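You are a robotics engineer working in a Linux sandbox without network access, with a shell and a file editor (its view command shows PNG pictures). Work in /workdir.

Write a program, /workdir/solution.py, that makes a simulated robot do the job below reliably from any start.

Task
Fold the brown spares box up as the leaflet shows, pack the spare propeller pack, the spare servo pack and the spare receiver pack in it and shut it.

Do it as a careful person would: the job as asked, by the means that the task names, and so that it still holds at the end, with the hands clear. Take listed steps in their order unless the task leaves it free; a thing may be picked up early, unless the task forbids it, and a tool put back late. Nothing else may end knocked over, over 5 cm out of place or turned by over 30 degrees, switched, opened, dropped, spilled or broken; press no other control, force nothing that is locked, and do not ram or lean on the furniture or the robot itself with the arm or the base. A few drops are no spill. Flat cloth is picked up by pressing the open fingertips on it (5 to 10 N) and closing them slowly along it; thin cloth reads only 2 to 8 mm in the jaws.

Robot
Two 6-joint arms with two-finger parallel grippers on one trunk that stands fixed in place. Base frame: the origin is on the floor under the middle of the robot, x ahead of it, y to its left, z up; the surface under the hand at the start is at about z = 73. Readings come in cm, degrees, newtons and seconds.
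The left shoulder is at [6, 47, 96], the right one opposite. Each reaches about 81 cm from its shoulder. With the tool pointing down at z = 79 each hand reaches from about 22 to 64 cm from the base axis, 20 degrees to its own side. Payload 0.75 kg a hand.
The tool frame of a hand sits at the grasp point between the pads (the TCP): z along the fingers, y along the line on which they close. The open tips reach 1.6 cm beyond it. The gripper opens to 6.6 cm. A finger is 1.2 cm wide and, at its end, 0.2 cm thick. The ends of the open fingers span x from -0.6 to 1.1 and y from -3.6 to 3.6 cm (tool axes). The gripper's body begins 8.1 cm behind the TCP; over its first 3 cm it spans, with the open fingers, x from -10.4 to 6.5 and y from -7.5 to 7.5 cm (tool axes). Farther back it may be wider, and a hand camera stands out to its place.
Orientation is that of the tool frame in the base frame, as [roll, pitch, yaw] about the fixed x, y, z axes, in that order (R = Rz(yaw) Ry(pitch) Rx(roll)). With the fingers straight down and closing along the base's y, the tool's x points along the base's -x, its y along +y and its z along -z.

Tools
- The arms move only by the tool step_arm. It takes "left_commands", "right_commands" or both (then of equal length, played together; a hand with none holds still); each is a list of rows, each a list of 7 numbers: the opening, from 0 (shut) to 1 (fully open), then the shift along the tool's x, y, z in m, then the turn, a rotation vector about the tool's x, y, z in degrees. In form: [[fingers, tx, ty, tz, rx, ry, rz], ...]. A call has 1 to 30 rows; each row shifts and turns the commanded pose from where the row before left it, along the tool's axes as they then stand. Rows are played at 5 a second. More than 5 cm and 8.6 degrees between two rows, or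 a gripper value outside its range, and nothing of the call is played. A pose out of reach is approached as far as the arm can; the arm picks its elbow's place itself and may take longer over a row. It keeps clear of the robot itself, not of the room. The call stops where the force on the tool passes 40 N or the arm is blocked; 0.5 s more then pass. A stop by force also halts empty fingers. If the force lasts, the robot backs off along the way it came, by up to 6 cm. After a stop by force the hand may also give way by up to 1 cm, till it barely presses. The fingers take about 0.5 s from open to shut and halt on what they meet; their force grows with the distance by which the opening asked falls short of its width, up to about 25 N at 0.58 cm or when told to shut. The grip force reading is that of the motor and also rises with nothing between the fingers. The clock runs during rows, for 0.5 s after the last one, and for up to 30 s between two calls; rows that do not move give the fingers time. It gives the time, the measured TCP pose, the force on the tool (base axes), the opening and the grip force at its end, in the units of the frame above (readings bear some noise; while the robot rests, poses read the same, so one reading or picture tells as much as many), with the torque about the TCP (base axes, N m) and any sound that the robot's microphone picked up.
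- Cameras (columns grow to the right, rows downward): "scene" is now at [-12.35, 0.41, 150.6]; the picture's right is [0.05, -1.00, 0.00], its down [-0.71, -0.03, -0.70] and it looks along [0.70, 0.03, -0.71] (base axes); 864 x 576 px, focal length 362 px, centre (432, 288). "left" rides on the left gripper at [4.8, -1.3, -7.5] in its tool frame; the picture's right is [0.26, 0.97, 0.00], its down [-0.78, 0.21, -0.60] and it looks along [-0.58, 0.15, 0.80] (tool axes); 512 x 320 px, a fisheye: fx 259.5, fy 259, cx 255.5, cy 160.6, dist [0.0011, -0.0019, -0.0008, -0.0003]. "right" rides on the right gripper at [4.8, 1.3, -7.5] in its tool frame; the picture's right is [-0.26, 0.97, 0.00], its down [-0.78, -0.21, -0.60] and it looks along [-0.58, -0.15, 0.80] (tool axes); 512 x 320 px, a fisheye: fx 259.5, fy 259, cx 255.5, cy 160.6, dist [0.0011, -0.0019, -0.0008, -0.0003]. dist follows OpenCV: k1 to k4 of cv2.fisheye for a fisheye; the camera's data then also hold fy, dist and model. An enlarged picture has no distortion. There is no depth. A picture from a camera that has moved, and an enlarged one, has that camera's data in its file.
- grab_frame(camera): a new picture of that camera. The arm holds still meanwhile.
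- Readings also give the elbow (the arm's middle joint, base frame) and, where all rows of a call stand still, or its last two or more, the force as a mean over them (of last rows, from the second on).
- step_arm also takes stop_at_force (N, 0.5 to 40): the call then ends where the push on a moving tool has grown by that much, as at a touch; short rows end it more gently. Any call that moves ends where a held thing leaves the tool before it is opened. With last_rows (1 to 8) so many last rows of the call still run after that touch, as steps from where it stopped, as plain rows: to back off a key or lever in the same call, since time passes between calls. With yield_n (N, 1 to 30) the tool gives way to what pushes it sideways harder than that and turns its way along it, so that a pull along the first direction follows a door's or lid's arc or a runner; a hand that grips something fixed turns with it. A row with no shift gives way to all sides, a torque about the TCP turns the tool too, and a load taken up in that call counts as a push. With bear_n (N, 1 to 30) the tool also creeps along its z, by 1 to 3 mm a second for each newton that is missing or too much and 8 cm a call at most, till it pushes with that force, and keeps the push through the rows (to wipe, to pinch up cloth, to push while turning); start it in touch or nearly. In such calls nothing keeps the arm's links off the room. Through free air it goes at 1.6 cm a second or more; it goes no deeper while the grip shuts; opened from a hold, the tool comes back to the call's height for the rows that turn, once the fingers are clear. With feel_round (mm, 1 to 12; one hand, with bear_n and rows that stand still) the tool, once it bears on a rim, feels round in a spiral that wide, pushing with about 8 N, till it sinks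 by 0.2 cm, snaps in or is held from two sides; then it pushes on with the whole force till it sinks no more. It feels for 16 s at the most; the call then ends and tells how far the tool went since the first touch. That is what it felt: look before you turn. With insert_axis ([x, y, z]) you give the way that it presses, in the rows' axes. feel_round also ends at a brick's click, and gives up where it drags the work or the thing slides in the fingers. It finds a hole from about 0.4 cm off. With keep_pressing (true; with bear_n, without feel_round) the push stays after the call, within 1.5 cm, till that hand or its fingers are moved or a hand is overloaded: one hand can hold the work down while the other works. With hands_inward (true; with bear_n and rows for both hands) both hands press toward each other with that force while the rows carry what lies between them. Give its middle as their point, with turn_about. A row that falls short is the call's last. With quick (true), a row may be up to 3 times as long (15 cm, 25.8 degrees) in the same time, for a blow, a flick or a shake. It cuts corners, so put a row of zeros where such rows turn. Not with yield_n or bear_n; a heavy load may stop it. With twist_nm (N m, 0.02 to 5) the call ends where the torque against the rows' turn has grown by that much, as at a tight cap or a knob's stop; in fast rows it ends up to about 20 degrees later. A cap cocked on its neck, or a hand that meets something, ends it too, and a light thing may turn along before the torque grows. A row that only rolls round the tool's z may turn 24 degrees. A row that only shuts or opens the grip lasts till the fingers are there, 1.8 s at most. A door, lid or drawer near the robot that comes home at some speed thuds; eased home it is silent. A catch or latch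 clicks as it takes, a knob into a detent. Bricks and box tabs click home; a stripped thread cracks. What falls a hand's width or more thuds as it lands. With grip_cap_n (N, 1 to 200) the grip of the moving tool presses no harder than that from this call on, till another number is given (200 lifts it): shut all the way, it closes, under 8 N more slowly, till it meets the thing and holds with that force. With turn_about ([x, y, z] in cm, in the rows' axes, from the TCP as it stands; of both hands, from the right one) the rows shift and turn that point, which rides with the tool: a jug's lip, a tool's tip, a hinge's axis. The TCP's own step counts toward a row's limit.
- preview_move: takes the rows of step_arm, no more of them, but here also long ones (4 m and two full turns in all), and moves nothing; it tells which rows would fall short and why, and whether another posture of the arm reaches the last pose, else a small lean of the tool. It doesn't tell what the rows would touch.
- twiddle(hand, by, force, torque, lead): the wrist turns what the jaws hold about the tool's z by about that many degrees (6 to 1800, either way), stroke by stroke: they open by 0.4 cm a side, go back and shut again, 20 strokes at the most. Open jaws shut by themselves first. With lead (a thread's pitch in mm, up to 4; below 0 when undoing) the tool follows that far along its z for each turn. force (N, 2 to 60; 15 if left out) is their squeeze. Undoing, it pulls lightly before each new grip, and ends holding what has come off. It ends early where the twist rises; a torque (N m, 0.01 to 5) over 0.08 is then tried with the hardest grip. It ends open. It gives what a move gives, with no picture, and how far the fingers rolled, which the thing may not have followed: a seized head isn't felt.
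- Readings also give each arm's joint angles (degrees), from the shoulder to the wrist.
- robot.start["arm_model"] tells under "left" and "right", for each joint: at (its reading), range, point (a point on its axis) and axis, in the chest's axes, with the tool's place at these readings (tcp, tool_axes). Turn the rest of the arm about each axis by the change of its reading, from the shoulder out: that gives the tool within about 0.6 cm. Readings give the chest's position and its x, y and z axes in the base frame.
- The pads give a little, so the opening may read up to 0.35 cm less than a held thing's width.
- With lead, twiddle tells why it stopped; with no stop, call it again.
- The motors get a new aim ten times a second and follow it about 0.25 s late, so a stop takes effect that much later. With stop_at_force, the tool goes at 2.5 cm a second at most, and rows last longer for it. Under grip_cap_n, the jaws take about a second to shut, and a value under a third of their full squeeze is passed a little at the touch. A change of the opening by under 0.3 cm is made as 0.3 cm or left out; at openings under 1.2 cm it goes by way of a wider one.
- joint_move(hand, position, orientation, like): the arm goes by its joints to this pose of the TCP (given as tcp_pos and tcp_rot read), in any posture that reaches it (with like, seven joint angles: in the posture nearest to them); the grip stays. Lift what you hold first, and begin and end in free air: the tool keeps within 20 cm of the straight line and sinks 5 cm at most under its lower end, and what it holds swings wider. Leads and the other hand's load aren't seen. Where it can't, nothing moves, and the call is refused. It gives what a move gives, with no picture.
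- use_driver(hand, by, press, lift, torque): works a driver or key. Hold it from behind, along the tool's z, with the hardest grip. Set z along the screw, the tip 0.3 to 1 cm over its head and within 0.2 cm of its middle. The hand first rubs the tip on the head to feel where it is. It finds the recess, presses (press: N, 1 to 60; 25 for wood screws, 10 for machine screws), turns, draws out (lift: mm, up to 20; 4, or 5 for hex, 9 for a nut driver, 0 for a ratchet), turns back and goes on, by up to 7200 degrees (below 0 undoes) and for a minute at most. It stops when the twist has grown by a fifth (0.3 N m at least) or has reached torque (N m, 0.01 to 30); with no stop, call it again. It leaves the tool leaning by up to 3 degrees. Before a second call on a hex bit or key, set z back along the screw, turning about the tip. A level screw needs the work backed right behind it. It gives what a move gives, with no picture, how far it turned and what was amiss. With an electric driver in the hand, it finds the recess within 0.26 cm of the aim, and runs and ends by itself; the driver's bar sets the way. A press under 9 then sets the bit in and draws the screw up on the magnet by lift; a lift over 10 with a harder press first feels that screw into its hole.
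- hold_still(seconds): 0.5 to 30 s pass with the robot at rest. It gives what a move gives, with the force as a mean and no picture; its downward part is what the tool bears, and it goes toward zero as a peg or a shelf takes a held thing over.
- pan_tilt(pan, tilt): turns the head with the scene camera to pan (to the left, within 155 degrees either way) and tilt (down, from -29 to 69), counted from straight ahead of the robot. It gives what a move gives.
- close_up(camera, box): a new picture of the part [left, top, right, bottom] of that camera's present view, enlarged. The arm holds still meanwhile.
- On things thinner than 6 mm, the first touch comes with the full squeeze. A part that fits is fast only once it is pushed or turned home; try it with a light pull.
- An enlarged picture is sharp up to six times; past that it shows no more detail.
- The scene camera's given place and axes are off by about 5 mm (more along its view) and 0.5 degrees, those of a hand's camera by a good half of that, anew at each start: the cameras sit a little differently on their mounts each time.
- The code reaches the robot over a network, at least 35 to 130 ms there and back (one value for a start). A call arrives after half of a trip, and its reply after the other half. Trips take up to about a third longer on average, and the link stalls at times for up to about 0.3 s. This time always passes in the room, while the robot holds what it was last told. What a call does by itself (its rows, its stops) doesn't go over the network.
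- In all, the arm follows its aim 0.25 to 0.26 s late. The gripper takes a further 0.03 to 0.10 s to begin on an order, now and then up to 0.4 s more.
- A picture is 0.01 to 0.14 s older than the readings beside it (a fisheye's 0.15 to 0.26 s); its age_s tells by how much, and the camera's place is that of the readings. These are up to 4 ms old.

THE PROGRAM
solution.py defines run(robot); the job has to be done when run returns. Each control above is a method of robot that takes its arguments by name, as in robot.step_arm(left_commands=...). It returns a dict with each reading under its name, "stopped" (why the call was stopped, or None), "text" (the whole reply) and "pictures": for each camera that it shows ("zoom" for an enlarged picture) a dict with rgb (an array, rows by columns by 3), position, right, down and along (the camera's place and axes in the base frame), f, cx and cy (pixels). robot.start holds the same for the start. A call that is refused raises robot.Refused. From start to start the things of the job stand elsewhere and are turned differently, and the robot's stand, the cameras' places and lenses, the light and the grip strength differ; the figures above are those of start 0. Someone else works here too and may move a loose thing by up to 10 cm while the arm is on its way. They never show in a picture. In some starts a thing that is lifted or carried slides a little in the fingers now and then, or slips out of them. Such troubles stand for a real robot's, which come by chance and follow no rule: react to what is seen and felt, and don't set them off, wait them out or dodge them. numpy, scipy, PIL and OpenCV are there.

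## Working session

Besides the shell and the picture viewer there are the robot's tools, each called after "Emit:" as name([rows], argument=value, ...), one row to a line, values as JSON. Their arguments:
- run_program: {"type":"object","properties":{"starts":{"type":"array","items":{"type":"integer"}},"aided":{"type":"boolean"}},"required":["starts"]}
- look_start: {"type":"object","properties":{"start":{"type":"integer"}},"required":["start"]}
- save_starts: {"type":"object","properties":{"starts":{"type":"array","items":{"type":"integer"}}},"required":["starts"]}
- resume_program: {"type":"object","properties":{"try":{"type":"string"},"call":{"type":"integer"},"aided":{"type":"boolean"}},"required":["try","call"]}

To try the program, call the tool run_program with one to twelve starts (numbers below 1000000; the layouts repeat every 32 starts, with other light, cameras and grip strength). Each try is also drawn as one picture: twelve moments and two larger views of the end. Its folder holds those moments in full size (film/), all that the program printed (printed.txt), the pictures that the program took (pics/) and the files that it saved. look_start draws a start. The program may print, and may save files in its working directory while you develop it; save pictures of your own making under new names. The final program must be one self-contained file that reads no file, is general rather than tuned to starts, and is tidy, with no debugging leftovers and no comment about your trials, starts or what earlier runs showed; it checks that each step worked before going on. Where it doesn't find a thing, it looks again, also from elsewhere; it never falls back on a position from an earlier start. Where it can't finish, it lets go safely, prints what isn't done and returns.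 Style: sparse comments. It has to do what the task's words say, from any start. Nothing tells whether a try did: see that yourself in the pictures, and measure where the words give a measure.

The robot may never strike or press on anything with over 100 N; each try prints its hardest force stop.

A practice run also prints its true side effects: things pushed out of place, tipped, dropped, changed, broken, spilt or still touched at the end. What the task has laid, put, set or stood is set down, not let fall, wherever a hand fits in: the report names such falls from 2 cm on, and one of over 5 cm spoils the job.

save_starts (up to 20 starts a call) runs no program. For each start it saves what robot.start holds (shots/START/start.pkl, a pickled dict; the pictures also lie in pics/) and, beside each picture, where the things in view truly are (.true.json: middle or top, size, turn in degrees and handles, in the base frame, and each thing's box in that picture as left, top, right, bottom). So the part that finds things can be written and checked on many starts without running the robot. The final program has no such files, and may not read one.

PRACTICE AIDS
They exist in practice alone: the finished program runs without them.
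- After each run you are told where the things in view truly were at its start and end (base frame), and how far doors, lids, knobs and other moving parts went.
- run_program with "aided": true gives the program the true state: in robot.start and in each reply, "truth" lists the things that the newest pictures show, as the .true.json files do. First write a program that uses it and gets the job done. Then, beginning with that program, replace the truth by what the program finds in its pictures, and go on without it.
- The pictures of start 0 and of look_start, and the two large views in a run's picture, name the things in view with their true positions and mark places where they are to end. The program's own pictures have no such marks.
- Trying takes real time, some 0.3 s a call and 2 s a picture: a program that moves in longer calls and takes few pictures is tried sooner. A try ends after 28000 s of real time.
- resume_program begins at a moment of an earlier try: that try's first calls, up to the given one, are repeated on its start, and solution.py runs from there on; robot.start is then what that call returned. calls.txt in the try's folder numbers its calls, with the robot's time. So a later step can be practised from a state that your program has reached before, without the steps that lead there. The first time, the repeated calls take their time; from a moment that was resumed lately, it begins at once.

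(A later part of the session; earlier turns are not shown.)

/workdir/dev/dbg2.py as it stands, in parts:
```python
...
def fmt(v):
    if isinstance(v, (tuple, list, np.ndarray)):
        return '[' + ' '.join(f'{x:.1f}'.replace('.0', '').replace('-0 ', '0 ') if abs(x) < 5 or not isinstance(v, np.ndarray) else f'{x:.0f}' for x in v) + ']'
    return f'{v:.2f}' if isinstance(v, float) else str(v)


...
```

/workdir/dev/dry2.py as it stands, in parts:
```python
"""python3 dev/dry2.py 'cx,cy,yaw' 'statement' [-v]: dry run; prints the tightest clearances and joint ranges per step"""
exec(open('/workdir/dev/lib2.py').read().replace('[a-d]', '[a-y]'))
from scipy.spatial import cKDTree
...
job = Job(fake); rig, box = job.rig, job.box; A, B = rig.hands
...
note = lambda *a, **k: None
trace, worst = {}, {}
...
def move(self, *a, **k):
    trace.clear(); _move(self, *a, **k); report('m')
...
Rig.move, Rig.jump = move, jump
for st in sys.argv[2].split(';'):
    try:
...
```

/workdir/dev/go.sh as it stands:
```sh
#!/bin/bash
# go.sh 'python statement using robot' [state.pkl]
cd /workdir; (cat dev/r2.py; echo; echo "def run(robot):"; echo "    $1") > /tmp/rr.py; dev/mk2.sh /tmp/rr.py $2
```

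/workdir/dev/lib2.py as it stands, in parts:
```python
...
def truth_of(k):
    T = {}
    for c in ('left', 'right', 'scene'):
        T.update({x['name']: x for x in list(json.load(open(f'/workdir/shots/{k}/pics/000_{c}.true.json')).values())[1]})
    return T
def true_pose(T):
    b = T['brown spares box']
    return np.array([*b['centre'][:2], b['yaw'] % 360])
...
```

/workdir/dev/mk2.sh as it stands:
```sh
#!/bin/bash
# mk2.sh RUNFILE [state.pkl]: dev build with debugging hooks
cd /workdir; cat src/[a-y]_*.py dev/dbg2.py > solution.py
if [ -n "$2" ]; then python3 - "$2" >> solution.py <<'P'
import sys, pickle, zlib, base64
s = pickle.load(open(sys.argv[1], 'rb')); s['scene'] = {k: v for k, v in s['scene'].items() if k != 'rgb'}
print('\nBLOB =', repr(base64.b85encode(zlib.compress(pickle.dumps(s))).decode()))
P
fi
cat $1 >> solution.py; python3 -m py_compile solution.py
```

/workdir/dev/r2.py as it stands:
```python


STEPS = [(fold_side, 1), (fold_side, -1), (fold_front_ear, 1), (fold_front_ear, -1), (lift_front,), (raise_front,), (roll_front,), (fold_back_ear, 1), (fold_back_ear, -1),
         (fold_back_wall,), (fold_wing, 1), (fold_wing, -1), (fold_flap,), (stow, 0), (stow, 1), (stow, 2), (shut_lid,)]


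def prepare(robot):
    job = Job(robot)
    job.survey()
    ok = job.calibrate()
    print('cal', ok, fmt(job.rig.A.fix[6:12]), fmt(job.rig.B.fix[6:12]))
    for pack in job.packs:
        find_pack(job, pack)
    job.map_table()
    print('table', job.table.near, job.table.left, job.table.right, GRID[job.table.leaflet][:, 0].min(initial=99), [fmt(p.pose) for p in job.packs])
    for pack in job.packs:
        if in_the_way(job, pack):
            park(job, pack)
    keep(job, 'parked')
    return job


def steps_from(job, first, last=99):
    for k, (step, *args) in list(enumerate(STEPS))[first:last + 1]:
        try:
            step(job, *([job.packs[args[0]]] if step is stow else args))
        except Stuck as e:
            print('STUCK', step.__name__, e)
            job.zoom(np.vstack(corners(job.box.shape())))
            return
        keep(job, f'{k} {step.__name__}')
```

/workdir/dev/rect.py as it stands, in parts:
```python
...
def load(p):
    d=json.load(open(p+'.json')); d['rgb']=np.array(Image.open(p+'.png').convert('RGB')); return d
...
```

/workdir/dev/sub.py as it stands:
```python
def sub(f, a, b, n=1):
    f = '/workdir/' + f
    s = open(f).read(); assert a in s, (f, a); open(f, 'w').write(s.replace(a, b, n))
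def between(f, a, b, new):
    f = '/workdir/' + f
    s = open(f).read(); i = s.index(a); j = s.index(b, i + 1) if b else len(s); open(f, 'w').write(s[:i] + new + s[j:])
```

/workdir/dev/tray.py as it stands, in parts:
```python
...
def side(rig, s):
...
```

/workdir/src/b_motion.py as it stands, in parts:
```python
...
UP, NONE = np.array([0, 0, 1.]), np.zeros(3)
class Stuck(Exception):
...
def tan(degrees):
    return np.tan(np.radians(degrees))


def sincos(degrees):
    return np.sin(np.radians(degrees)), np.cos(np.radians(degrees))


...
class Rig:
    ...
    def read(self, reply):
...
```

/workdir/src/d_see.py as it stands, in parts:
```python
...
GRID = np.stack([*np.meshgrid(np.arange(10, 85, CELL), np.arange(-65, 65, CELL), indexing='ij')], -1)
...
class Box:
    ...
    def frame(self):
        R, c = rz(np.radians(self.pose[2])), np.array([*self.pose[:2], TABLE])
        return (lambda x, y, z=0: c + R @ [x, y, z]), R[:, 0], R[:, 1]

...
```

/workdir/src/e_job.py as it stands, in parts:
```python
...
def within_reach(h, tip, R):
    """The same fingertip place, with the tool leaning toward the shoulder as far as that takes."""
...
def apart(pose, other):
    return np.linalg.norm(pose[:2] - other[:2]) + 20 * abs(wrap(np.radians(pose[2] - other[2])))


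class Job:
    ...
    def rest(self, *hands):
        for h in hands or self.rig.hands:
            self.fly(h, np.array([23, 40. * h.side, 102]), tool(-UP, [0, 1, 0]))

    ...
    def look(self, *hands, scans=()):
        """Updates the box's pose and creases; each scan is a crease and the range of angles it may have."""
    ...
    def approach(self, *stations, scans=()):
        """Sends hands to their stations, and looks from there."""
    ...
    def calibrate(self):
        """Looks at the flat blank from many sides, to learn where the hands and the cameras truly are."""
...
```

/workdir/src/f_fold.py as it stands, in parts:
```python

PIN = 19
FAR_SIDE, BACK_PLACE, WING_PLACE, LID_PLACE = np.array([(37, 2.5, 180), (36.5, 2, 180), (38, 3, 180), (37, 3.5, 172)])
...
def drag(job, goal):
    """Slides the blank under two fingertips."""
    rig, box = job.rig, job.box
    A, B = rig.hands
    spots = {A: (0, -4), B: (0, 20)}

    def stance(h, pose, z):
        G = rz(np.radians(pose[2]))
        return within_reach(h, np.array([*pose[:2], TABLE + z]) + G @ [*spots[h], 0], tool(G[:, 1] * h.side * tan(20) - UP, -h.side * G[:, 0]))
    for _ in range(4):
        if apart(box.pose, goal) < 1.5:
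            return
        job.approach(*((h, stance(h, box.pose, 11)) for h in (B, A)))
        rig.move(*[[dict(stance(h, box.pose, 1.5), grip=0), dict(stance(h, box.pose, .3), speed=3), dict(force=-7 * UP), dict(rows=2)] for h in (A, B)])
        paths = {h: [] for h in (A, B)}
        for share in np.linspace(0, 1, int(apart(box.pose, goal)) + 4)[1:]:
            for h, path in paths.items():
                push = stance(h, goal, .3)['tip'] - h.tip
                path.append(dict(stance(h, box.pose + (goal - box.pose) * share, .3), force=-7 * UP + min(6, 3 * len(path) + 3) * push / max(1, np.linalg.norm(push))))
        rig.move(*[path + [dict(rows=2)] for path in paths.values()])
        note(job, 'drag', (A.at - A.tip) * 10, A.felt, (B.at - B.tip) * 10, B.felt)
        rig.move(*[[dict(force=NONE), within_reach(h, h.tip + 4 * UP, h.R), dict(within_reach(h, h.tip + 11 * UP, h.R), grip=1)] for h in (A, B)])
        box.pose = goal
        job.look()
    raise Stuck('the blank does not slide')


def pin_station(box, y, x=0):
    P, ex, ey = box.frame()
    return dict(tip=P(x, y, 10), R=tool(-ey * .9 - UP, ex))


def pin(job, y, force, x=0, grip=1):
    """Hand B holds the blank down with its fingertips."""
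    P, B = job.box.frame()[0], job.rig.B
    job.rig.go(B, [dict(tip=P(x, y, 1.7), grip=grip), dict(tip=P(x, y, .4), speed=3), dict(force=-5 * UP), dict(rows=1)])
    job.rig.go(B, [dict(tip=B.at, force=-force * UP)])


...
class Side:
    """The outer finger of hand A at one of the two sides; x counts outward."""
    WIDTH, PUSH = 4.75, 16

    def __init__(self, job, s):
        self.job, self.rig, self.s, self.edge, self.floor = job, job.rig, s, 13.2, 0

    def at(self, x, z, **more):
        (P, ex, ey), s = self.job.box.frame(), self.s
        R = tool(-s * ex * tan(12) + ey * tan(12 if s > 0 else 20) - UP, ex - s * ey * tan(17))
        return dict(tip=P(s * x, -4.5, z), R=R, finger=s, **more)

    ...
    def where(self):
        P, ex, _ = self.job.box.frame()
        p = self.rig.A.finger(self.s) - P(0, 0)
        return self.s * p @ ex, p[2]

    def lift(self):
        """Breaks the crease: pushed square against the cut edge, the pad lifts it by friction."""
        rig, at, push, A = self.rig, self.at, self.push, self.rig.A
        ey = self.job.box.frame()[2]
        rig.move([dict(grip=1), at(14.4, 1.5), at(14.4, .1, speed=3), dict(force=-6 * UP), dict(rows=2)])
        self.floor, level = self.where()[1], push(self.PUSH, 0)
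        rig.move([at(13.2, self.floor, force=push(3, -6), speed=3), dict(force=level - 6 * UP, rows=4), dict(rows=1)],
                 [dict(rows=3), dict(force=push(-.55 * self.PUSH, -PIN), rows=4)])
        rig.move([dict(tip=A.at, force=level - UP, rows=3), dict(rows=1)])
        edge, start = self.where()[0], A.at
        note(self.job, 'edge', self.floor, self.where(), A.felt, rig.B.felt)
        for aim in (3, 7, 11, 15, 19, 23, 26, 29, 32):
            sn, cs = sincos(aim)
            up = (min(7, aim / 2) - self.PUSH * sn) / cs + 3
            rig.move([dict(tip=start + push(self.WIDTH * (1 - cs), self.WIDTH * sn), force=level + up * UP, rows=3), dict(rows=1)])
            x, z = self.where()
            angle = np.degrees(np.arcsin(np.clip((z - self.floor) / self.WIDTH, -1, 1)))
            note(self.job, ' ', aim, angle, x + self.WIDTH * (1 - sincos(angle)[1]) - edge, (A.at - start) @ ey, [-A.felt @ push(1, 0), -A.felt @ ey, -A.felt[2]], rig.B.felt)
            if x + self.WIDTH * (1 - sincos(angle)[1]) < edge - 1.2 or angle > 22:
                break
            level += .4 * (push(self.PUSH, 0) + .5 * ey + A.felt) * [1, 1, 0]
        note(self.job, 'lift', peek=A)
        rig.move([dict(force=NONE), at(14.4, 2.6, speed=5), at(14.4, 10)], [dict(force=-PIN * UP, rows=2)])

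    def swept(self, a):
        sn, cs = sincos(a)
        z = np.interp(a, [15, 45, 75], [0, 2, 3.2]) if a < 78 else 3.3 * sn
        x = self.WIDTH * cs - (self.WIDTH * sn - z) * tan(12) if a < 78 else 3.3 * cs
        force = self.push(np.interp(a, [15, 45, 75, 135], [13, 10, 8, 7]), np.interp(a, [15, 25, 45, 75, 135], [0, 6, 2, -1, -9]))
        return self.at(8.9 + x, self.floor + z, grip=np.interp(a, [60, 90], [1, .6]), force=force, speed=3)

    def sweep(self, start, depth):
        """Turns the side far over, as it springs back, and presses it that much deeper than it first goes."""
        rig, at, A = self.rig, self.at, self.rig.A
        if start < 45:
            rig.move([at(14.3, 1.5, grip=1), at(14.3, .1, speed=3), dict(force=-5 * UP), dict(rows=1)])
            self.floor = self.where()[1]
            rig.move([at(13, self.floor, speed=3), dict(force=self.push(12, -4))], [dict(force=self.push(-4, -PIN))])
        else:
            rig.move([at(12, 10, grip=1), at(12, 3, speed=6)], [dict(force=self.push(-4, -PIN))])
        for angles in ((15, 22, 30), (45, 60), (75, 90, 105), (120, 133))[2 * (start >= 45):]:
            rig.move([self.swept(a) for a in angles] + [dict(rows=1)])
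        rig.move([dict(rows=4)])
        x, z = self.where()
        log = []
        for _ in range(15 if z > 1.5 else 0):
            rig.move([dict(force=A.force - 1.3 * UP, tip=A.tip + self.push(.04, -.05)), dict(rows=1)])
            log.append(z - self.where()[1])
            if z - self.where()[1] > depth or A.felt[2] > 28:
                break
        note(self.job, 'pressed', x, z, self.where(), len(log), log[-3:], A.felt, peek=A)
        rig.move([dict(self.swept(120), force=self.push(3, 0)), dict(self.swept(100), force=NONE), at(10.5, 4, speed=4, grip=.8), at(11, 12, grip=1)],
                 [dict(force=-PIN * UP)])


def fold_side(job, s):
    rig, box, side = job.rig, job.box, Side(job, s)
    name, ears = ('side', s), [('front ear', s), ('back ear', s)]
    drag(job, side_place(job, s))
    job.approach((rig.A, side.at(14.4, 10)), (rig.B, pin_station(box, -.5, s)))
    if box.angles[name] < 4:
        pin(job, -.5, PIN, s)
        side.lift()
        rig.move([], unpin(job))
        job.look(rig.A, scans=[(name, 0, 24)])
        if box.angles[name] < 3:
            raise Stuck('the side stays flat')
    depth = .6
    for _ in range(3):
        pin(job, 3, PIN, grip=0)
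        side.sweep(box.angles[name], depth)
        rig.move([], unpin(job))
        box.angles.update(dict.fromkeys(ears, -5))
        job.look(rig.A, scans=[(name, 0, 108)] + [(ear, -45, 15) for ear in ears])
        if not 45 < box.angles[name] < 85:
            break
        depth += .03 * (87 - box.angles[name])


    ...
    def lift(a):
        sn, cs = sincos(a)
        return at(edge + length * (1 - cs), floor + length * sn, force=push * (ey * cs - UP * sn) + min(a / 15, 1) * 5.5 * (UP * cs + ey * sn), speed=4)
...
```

Emit:
resume_program(try="069_start6", call=124, aided=true)

```text
start 6: the program crashed; ended at 209 s after 36 calls; force stops 0; side effects: none; picture: runs/070_start6/film.png
truly, at the start (base frame, cm): brown spares box middle [43.1, 7.1, 73.1], turned 164.0 degrees; spare propeller pack middle [47.2, -44.8, 73.9], turned -28.0 degrees; brown spares box inside top [43.1, 6.9, 73.3], turned 164.0 degrees; spare servo pack middle [66.7, 30.4, 74.0], turned 92.0 degrees; spare receiver pack middle [45.7, 32.5, 74.0], turned 8.0 degrees; brown spares box lid middle [37.0, -14.6, 73.1], turned to 0.0 degrees (shut 90.0, open 0.0); brown spares box inner wall middle [47.7, 23.3, 73.1], turned to 0.0 degrees (shut 90.0, open 0.0); brown spares box wall top middle [47.0, 20.8, 73.1], turned to -0.0 degrees (shut 90.0, open 0.0); brown spares box right front ear middle [35.8, 21.4, 73.1], turned to -0.0 degrees (shut 90.0, open 0.0); brown spares box left lid wing middle [46.6, -17.6, 73.1], turned to 0.0 degrees (shut 90.0, open 0.0); brown spares box front wall middle [46.3, 18.2, 73.1], turned to -0.0 degrees (shut 90.0, open 0.0); brown spares box back wall middle [40.0, -4.0, 73.1], turned to -0.0 degrees (shut 90.0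, open 0.0); brown spares box lid flap middle [34.1, -24.7, 73.1], turned to 0.0 degrees (shut 90.0, open 0.0); brown spares box right lid wing middle [27.3, -12.2, 73.1], turned to 0.0 degrees (shut 90.0, open 0.0); brown spares box left back ear middle [50.6, -7.0, 73.1], turned to 0.0 degrees (shut 90.0, open 0.0); brown spares box right back ear middle [29.4, -1.0, 73.1], turned to 0.0 degrees (shut 90.0, open 0.0)
truly, at the end (base frame, cm): brown spares box middle [38.3, 2.4, 73.2], turned 176.0 degrees; spare propeller pack middle [47.2, -44.8, 73.9], turned -28.0 degrees; brown spares box inside top [38.3, 2.2, 73.3], turned 176.0 degrees; spare servo pack middle [66.7, 30.4, 74.0], turned 92.0 degrees; spare receiver pack middle [45.7, 32.5, 74.0], turned 8.0 degrees; brown spares box lid middle [36.8, -20.1, 73.1], turned to 0.0 degrees (shut 90.0, open 0.0); brown spares box right side middle [27.9, 3.1, 74.7], turned to 41.7 degrees (shut 90.0, open 0.0); brown spares box front wall middle [39.0, 13.9, 73.2], turned to 0.1 degrees (shut 90.0, open 0.0); brown spares box back wall middle [37.5, -9.1, 73.2], turned to -0.0 degrees (shut 90.0, open 0.0); brown spares box right lid wing middle [26.8, -19.7, 73.2], turned to 0.4 degrees (shut 90.0, open 0.0); brown spares box left lid wing middle [46.8, -21.1, 73.2], turned to 0.5 degrees (shut 90.0, open 0.0); brown spares box right front ear middle [28.7, 14.8, 74.7], turned to 0.0 degrees (shut 90.0, open 0.0); brown spares box wall top middle [39.2, 16.6, 73.2], turned to 0.0 degrees (shut 90.0, open 0.0); brown spares box lid flap middle [36.1, -30.6, 73.2], turned to 0.4 degrees (shut 90.0, open 0.0); brown spares box right back ear middle [27.2, -8.4, 74.7], turned to 0.4 degrees (shut 90.0, open 0.0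); brown spares box inner wall middle [39.4, 19.2, 73.2], turned to -0.0 degrees (shut 90.0, open 0.0)
truly, parts that move: brown spares box lid turns from 90 (shut) to 0 (open) degrees: 0 at the start, -0.2 to 0.1 on the way, 0 at the end; brown spares box inner wall turns from 90 (shut) to 0 (open) degrees: 0 at the start, 0 to 0 on the way, -0 at the end; brown spares box wall top turns from 90 (shut) to 0 (open) degrees: -0 at the start, -0 to -0 on the way, 0 at the end; brown spares box right front ear turns from 90 (shut) to 0 (open) degrees: -0 at the start, -0 to -0 on the way, 0 at the end; brown spares box left lid wing turns from 90 (shut) to 0 (open) degrees: 0 at the start, 0 to 0.5 on the way, 0.5 at the end; brown spares box front wall turns from 90 (shut) to 0 (open) degrees: -0 at the start, -0 to 0.4 on the way, 0.1 at the end; brown spares box back wall turns from 90 (shut) to 0 (open) degrees: -0 at the start, -0 to 0.2 on the way, -0 at the end; brown spares box lid flap turns from 90 (shut) to 0 (open) degrees: 0 at the start, 0 to 0.4 on the way, 0.4 at the end
 129 look 46.2,2.9,169 e[-0 0.3 0.1] q0.96 rs=42(-2)
 131 drag [-4.1 -1 1.6] [7 -1.1 7] [-2.2 1 3.1] [7 0.7 9] 
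 133 look 39.2,2.7,174 e[-0.1 0.3 0.2] q0.96 
 140 drag [-1.1 0.2 1.9] [8 -1.2 7] [0.3 1.8 3.3] [-3.2 0 16] 
 147 look 39.0,2.8,175 e[-0.1 0.3 -0.2] q0.96 rbe=0(+3)
 149 drag [-2.2 -1.1 1.7] [8 0 6] [0.9 4.7 3.1] [-1.3 1.9 12] 
 151 look 38.5,2.7,176 e[-0.1 0.3 -0] q0.95 rbe=0
 158 drag [0.9 -0.1 2] [8 -0.8 6] [3 1.7 3.1] [-1.6 0.1 15] 
 160 look 38.2,2.7,177 e[-0.1 0.3 0.6] q0.94 
Traceback (most recent call last):
  File "solution.py", line 1569, in run
    job = resume(robot, BLOB); drag(job, FAR_SIDE)
                               ~~~~^^^^^^^^^^^^^^^
  File "solution.py", line 813, in drag
    raise Stuck('the blank does not slide')
<run_path>.Stuck: the blank does not slide
```

```bash
cd /workdir
python3 - <<'E'
exec(open('/workdir/dev/sub.py').read())
f='src/f_fold.py'
s=open(f).read()
a=s.index("    def lift(self):"); b=s.index("    def swept(self, a):")
new='''    def lift(self):
        """Breaks the crease: pushed square against the cut edge, the pad lifts it by friction."""
        rig, at, push, A = self.rig, self.at, self.push, self.rig.A
        ey = self.job.box.frame()[2]
        level = wanted = push(self.PUSH, 0) + 2 * self.s * ey
        rig.move([dict(grip=1), at(14.4, 1.5), at(14.4, .1, speed=3), dict(force=-6 * UP), dict(rows=2)])
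        self.floor = self.where()[1]
        rig.move([at(13.2, self.floor, force=push(3, -6), speed=3), dict(force=level - 6 * UP, rows=4), dict(rows=1)],
                 [dict(rows=3), dict(force=push(-.68 * self.PUSH, -PIN), rows=4)])
        rig.move([dict(tip=A.at, force=level - 2 * UP, rows=3), dict(rows=1)])
        edge, start, angle, extra = self.where()[0], A.at, 0, 2 + self.s
        note(self.job, 'edge', self.floor, self.where(), A.felt, rig.B.felt)
        log = []
        for _ in range(12):
            aim = angle + 4
            sn, cs = sincos(aim)
            up = (min(7, aim / 2) - self.PUSH * sn) / cs + extra
            rig.move([dict(tip=start + push(self.WIDTH * (1 - cs), self.WIDTH * sn), force=level + up * UP, rows=3), dict(rows=1)])
            x, z = self.where()
            angle = np.degrees(np.arcsin(np.clip((z - self.floor) / self.WIDTH, 0, 1)))
            yielded = edge - x - self.WIDTH * (1 - sincos(angle)[1])
            log.append(f'{angle:.0f}:' + fmt([-A.felt @ push(1, 0), -A.felt @ ey]).replace(' ', ','))
            if yielded > 1.8 or angle > 22:
                break
            level = level + .4 * (wanted + A.felt) * [1, 1, 0]
            extra += np.clip(.25 * (aim - angle), -1, .8)
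        note(self.job, 'lift', *log, yielded, extra, (rig.B.at - rig.B.tip) * 10, peek=A)
        rig.move([dict(force=NONE), at(14.4, 2.6, speed=5), at(14.4, 10)], [dict(force=-PIN * UP, rows=2)])

'''
s=s[:a]+new+s[b:]
s=s.replace("WIDTH, PUSH = 4.75, 16","WIDTH, PUSH = 4.75, 15").replace("PIN = 19","PIN = 21")
s=s.replace("pin(job, 3, PIN, grip=0)","pin(job, 2.5, PIN, -1.2 * s)")
s=s.replace("[dict(force=self.push(-4, -PIN))]","[dict(force=self.push(-6, -PIN))]")
s=s.replace("def pin(job, y, force, x=0, grip=1):","def pin(job, y, force, x=0):").replace("dict(tip=P(x, y, 1.7), grip=grip)","dict(tip=P(x, y, 1.7), grip=1)")
s=s.replace("tan(17))","tan(15))")
s=s.replace('''        return self.at(8.9 + x, self.floor + z, grip=np.interp(a, [60, 90], [1, .6]), force=force, speed=3)''',
'''        return self.at(8.9 + x, self.floor + z, grip=np.interp(a, [60, 90], [1, .6]), force=force + (1 + self.s) * self.job.box.frame()[2], speed=3)''')
s=s.replace('''            rig.move([self.swept(a) for a in angles] + [dict(rows=1)])
''','''            rig.move([self.swept(a) for a in angles] + [dict(rows=1)])
            note(self.job, ' ', angles[-1], self.where(), A.felt, (rig.B.at - rig.B.tip) * 10)
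''')
a=s.index("    for _ in range(4):\n        if apart(box.pose, goal) < 1.5:"); b=s.index("def pin_station")
s=s[:a]+'''    for allowed in (1.5, 1.5, 2.2, 3):
        if apart(box.pose, goal) < allowed:
            return
        job.approach(*((h, stance(h, box.pose, 11)) for h in (B, A)))
        ways = {h: stance(h, goal, 0)['tip'] - stance(h, box.pose, 0)['tip'] for h in (A, B)}
        longest, paths = max(map(np.linalg.norm, ways.values())), []
        for h, way in ways.items():
            down = 3.5 + 7 * (np.linalg.norm(way) / longest) ** 2
            paths.append([dict(stance(h, box.pose, 1.5), grip=0), dict(stance(h, box.pose, .3), speed=3), dict(force=-down * UP, rows=4), dict(rows=1)] +
                         [dict(stance(h, box.pose + (goal - box.pose) * share, .3), force=down * (min(.55, .2 * k + .2) * way / max(1, np.linalg.norm(way)) - UP))
                          for k, share in enumerate(np.linspace(0, 1, int(longest) + 4)[1:])] + [dict(rows=2)])
        rig.move(*[path[:4] for path in paths])
        rig.move(*[path[4:] for path in paths])
        note(job, 'drag', (A.at - A.tip) * 10, A.felt, (B.at - B.tip) * 10, B.felt)
        rig.move(*[[dict(force=NONE), within_reach(h, h.tip + 4 * UP, h.R), dict(within_reach(h, h.tip + 11 * UP, h.R), grip=1)] for h in (A, B)])
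        box.pose = goal
        job.look()
    if apart(box.pose, goal) > 3.5:
        raise Stuck('the blank does not slide')


'''+s[b:]
s=s.replace('''        if not 45 < box.angles[name] < 85:
            break
        depth += .03 * (87 - box.angles[name])''','''        if not 20 < box.angles[name] < 85:
            break
        depth += .03 * (87 - box.angles[name]) * (box.angles[name] > 70)
    if box.angles[name] < 84:
        raise Stuck('the side does not stand')''')
open(f,'w').write(s)
E
cat > /tmp/d.sh <<'E'
for s in 1 -1; do p=43.5,4,180; [ $s = -1 ] && p=37,2.5,180; python3 dev/dry2.py $p "box.angles['side',1]=87*($s<0); side=Side(job,$s); job.approach((A, side.at(14.4,10)), (B, pin_station(box,-.5,$s))); pin(job,$1,PIN,-1.2*$s); side.sweep(8,.6)" | tail -2; done
E
bash /tmp/d.sh 2.5; bash /tmp/d.sh 1.5; python3 dev/dry2.py 36,-8,160 'job.rest(); job.calibrate()' -v| grep -B0 -A1 part | head
```

```text
pin(job,2.5,PIN,-1.2*1) | m:low 2.3 m:card 2.6 m:lim 14.6
side.sweep(8,.6) | m:low 2.3 m:card 2.6 m:lim 14.6
pin(job,2.5,PIN,-1.2*-1) | m:low 2.3 m:card 1.0
side.sweep(8,.6) | m:low 2.3 m:card 1.0 m:lim 8.6
pin(job,1.5,PIN,-1.2*1) | m:low 2.3 m:card 3.1 m:lim 13.4
side.sweep(8,.6) | m:hands 3.3 m:low 2.3 m:card 3.1 m:lim 13.4
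pin(job,1.5,PIN,-1.2*-1) | m:low 2.3 m:card 0.9
side.sweep(8,.6) | m:low 2.3 m:card 0.9 m:lim 8.6
  j B part 0.3
       (30, 31, array([ 47., -42.,  90.]), array([ 36., -27.,  85.]))
  j B part -1.2
       (6, 31, array([ 48., -39.,  92.]), array([ 38., -24.,  87.]))
  j B part 2.1
       (21, 31, array([ 45., -37.,  91.]), array([ 37., -29.,  83.]))
  j B part 2.7
       (0, 31, array([ 44., -37.,  92.]), array([ 35., -20.,  89.]))
--
  j B part 1.5
```

```bash
cd /workdir; cat > /tmp/t7.py <<'E'
import sys; sys.argv=['x','40,0,180','pass']
src=open('/workdir/dev/dry2.py').read()
exec(src[:src.index("for st in sys.argv[2]")])
_L={}; exec(open('/workdir/dev/lib2.py').read().replace('[a-d]','[a-y]'),_L)
import json
for n in range(32):
    st=pickle.load(open(f'/workdir/shots/{n}/start.pkl','rb'))
    T={x['name']:x for x in json.load(open(glob.glob(f'/workdir/shots/{n}/pics/*scene.true.json')[0]))} if 0 else None
    break
print(open(glob.glob('/workdir/shots/1/pics/*scene.true.json')[0]).read()[:300])
E
python3 /tmp/t7.py; cat /tmp/t6.py; cat dev/lib2.py
```

```text
{"time_s": 0.0, "things": [{"name": "brown spares box", "centre": [43.8, 7.8, 73.1], "size": [17.3, 18.3, 0.3], "yaw": -174.0, "tilt": 0, "foot_top_z": [73.0, 73.3], "box": [369, 233, 448, 296]}, {"name": "spare propeller pack", "centre": [42.7, -34.8, 73.9], "size": [13.5, 4.0, 1.8], "yaw": -165.0,
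exec(open('/workdir/dev/lib2.py').read().replace('[a-d]','[a-y]'))
ims=[]
for k in range(32):
    s=pickle.load(open(f'shots/{k}/start.pkl','rb')); T=truth_of(k)
    class R: start=s
    job=Job(R); m=k==28
    if m: job.rig=Rig(R,s,True)
    F=(lambda p:p*[1,-1,-1]+[0,0,180]) if m else (lambda p:p)
    v=View(job.rig,s['pictures']['scene']); job.box.pose=F(true_pose(T))
    for p in job.packs:
        t=T[f'spare {p.name} pack']; p.pose=F(np.array([*t['centre'][:2],t['yaw']]))
    job.table=Table(v,np.array([job.box.pose]+[p.pose for p in job.packs]))
    im=np.clip(from_above(v,v.rgb)[0],0,255).astype(np.uint8); im[work_area(job,1.4),2]=160; im[~job.table.top]//=3; im[job.table.leaflet,0]=0
    for p in job.packs:
        if in_the_way(job,p):
            d=np.linalg.norm(p.pose[:2]-hand_for(job,p).chain.s[:2])
            try:
                p.pose=parking_place(job,p); im[footprint([p.corners()],0)]=(255,0,255)
                if d>56.5: print(k,p.name,'far',d)
            except Stuck as e: print(k,e)
    im=im[::-1,::-1][20:140,15:245].copy(); cv2.putText(im,str(k),(3,18),0,.6,(255,255,0),2); ims.append(im)
sheet(ims,6,scale=1.2)
import pickle, json, glob, sys, time
for f in sorted(glob.glob('/workdir/src/[a-d]_*.py')):
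    exec(compile(open(f).read(), f, 'exec'))
from PIL import Image
np.set_printoptions(suppress=True, linewidth=170, precision=2)
def sheet(ims, cols, name='/tmp/m.png', scale=1):
    h, w = max(i.shape[0] for i in ims), max(i.shape[1] for i in ims)
    ims = [np.pad(i, ((0, h - i.shape[0]), (0, w - i.shape[1]), (0, 0))) for i in ims]
    ims = ims + [np.zeros_like(ims[0])] * (-len(ims) % cols)
    im = np.vstack([np.hstack(ims[k:k + cols]) for k in range(0, len(ims), cols)])
    Image.fromarray(cv2.resize(im, None, fx=scale, fy=scale, interpolation=cv2.INTER_AREA)).save(name)
def draw(e):
    im = e.view.rgb.astype(np.uint8).copy()
    im[e.view.hidden > 0, 2] = 110
    for p, ok, d in zip(e.uv, e.seen, e.dashed):
        cv2.circle(im, tuple(np.round(p).astype(int).tolist()), 1, ((0, 255, 255) if d else (0, 255, 0)) if ok else (255, 0, 0), -1)
    return im
def truth_of(k):
    T = {}
    for c in ('left', 'right', 'scene'):
        T.update({x['name']: x for x in list(json.load(open(f'/workdir/shots/{k}/pics/000_{c}.true.json')).values())[1]})
    return T
def true_pose(T):
    b = T['brown spares box']
    return np.array([*b['centre'][:2], b['yaw'] % 360])
def looks(run):
    out = []
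    with open(glob.glob(f'/workdir/runs/{run}*/looks.pkl')[0], 'rb') as f:
        while True:
            try: out.append(pickle.load(f))
            except EOFError: return out
def views_of(L):
    vs = []
    for v in L['views']:
        rig = Rig(None, v['reply'], L['flip'][1, 1] < 0)
        rig.head, rig.A.fix, rig.B.fix = L['fix']; rig.sync()
        vs.append(View(rig, v['picture'], v['hand'] and rig.hands[v['hand'] < 0]))
    return vs
```

```bash
cd /workdir; cat > /tmp/t7.py <<'E'
import sys; sys.argv=['x','40,0,180','pass']
src=open('/workdir/dev/dry2.py').read()
_L={}; exec(open('/workdir/dev/lib2.py').read().replace('[a-d]','[a-y]'),_L)
exec(src[:src.index("for st in sys.argv[2]")])
for k in range(32):
    s=pickle.load(open(f'shots/{k}/start.pkl','rb')); T=truth_of(k)
    class R: start=s
    j=_L['Job'](R)
    v=_L['View'](j.rig,s['pictures']['scene']); pose=true_pose(T)
    t=_L['Table'](v,np.array([pose]+[[*T[f'spare {p.name} pack']['centre'][:2],0] for p in j.packs]))
    if t.right < -46 or k==28: continue
    job.table.near, job.table.right, job.table.left = t.near, t.right, t.left
    box.pose=pose; job.rest(); worst.clear(); job.calibrate()
    print(k, t.near, t.right, pose, {a: round(b,1) for a,b in worst.items() if b<5}); worst.clear()
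E
python3 /tmp/t7.py
```

```text
0 28.0 -42.5 [ 49.1   5.  174. ] {}
1 23.5 -43.5 [ 43.8   7.8 186. ] {}
5 28.5 -43.0 [ 47.    7.8 153. ] {}
7 24.0 -43.5 [ 44.3   7.3 161. ] {}
9 24.0 -42.5 [ 40.5   2.8 199. ] {}
10 23.0 -44.0 [ 36.4  16.9 182. ] {}
11 28.0 -38.0 [ 41.3  14.2 190. ] {}
12 24.0 -42.0 [ 39.9   4.  189. ] {}
14 27.0 -37.5 [ 41.5  14.7 181. ] {}
15 23.0 -36.5 [ 41.1  14.  188. ] {'j:part': np.float64(3.9)}
16 28.5 -37.5 [ 47.6  16.3 164. ] {}
23 23.0 -46.0 [ 41.8   6.8 200. ] {}
27 28.5 -42.0 [ 42.5   8.6 148. ] {}
```

```bash
cd /workdir; python3 - <<'E'
exec(open('/workdir/dev/sub.py').read())
sub('src/f_fold.py',"pin(job, 2.5, PIN, -1.2 * s)","pin(job, 1.5, PIN, -s)")
sub('dev/r2.py',"""    print('cal', ok, fmt(job.rig.A.fix[6:12]), fmt(job.rig.B.fix[6:12]))
""","""    if not ok: print('CAL FAILED')
""")
sub('dev/r2.py',"""    print('table', job.table.near, job.table.left, job.table.right, GRID[job.table.leaflet][:, 0].min(initial=99), [fmt(p.pose) for p in job.packs])
""","")
sub('dev/r2.py',"""def steps_from(job, first, last=99):
    for k, (step, *args) in list(enumerate(STEPS))[first:last + 1]:
""","""def steps_from(job, first, last=99):
    for k, (step, *args) in list(enumerate(STEPS))[first:last + 1]:
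        if args and step is not stow:
            args = [args[0] * int(job.rig.flip[1, 1])]
""")
E
dev/go.sh 'steps_from(prepare(robot), 0)'
```

```text
(no output)
```

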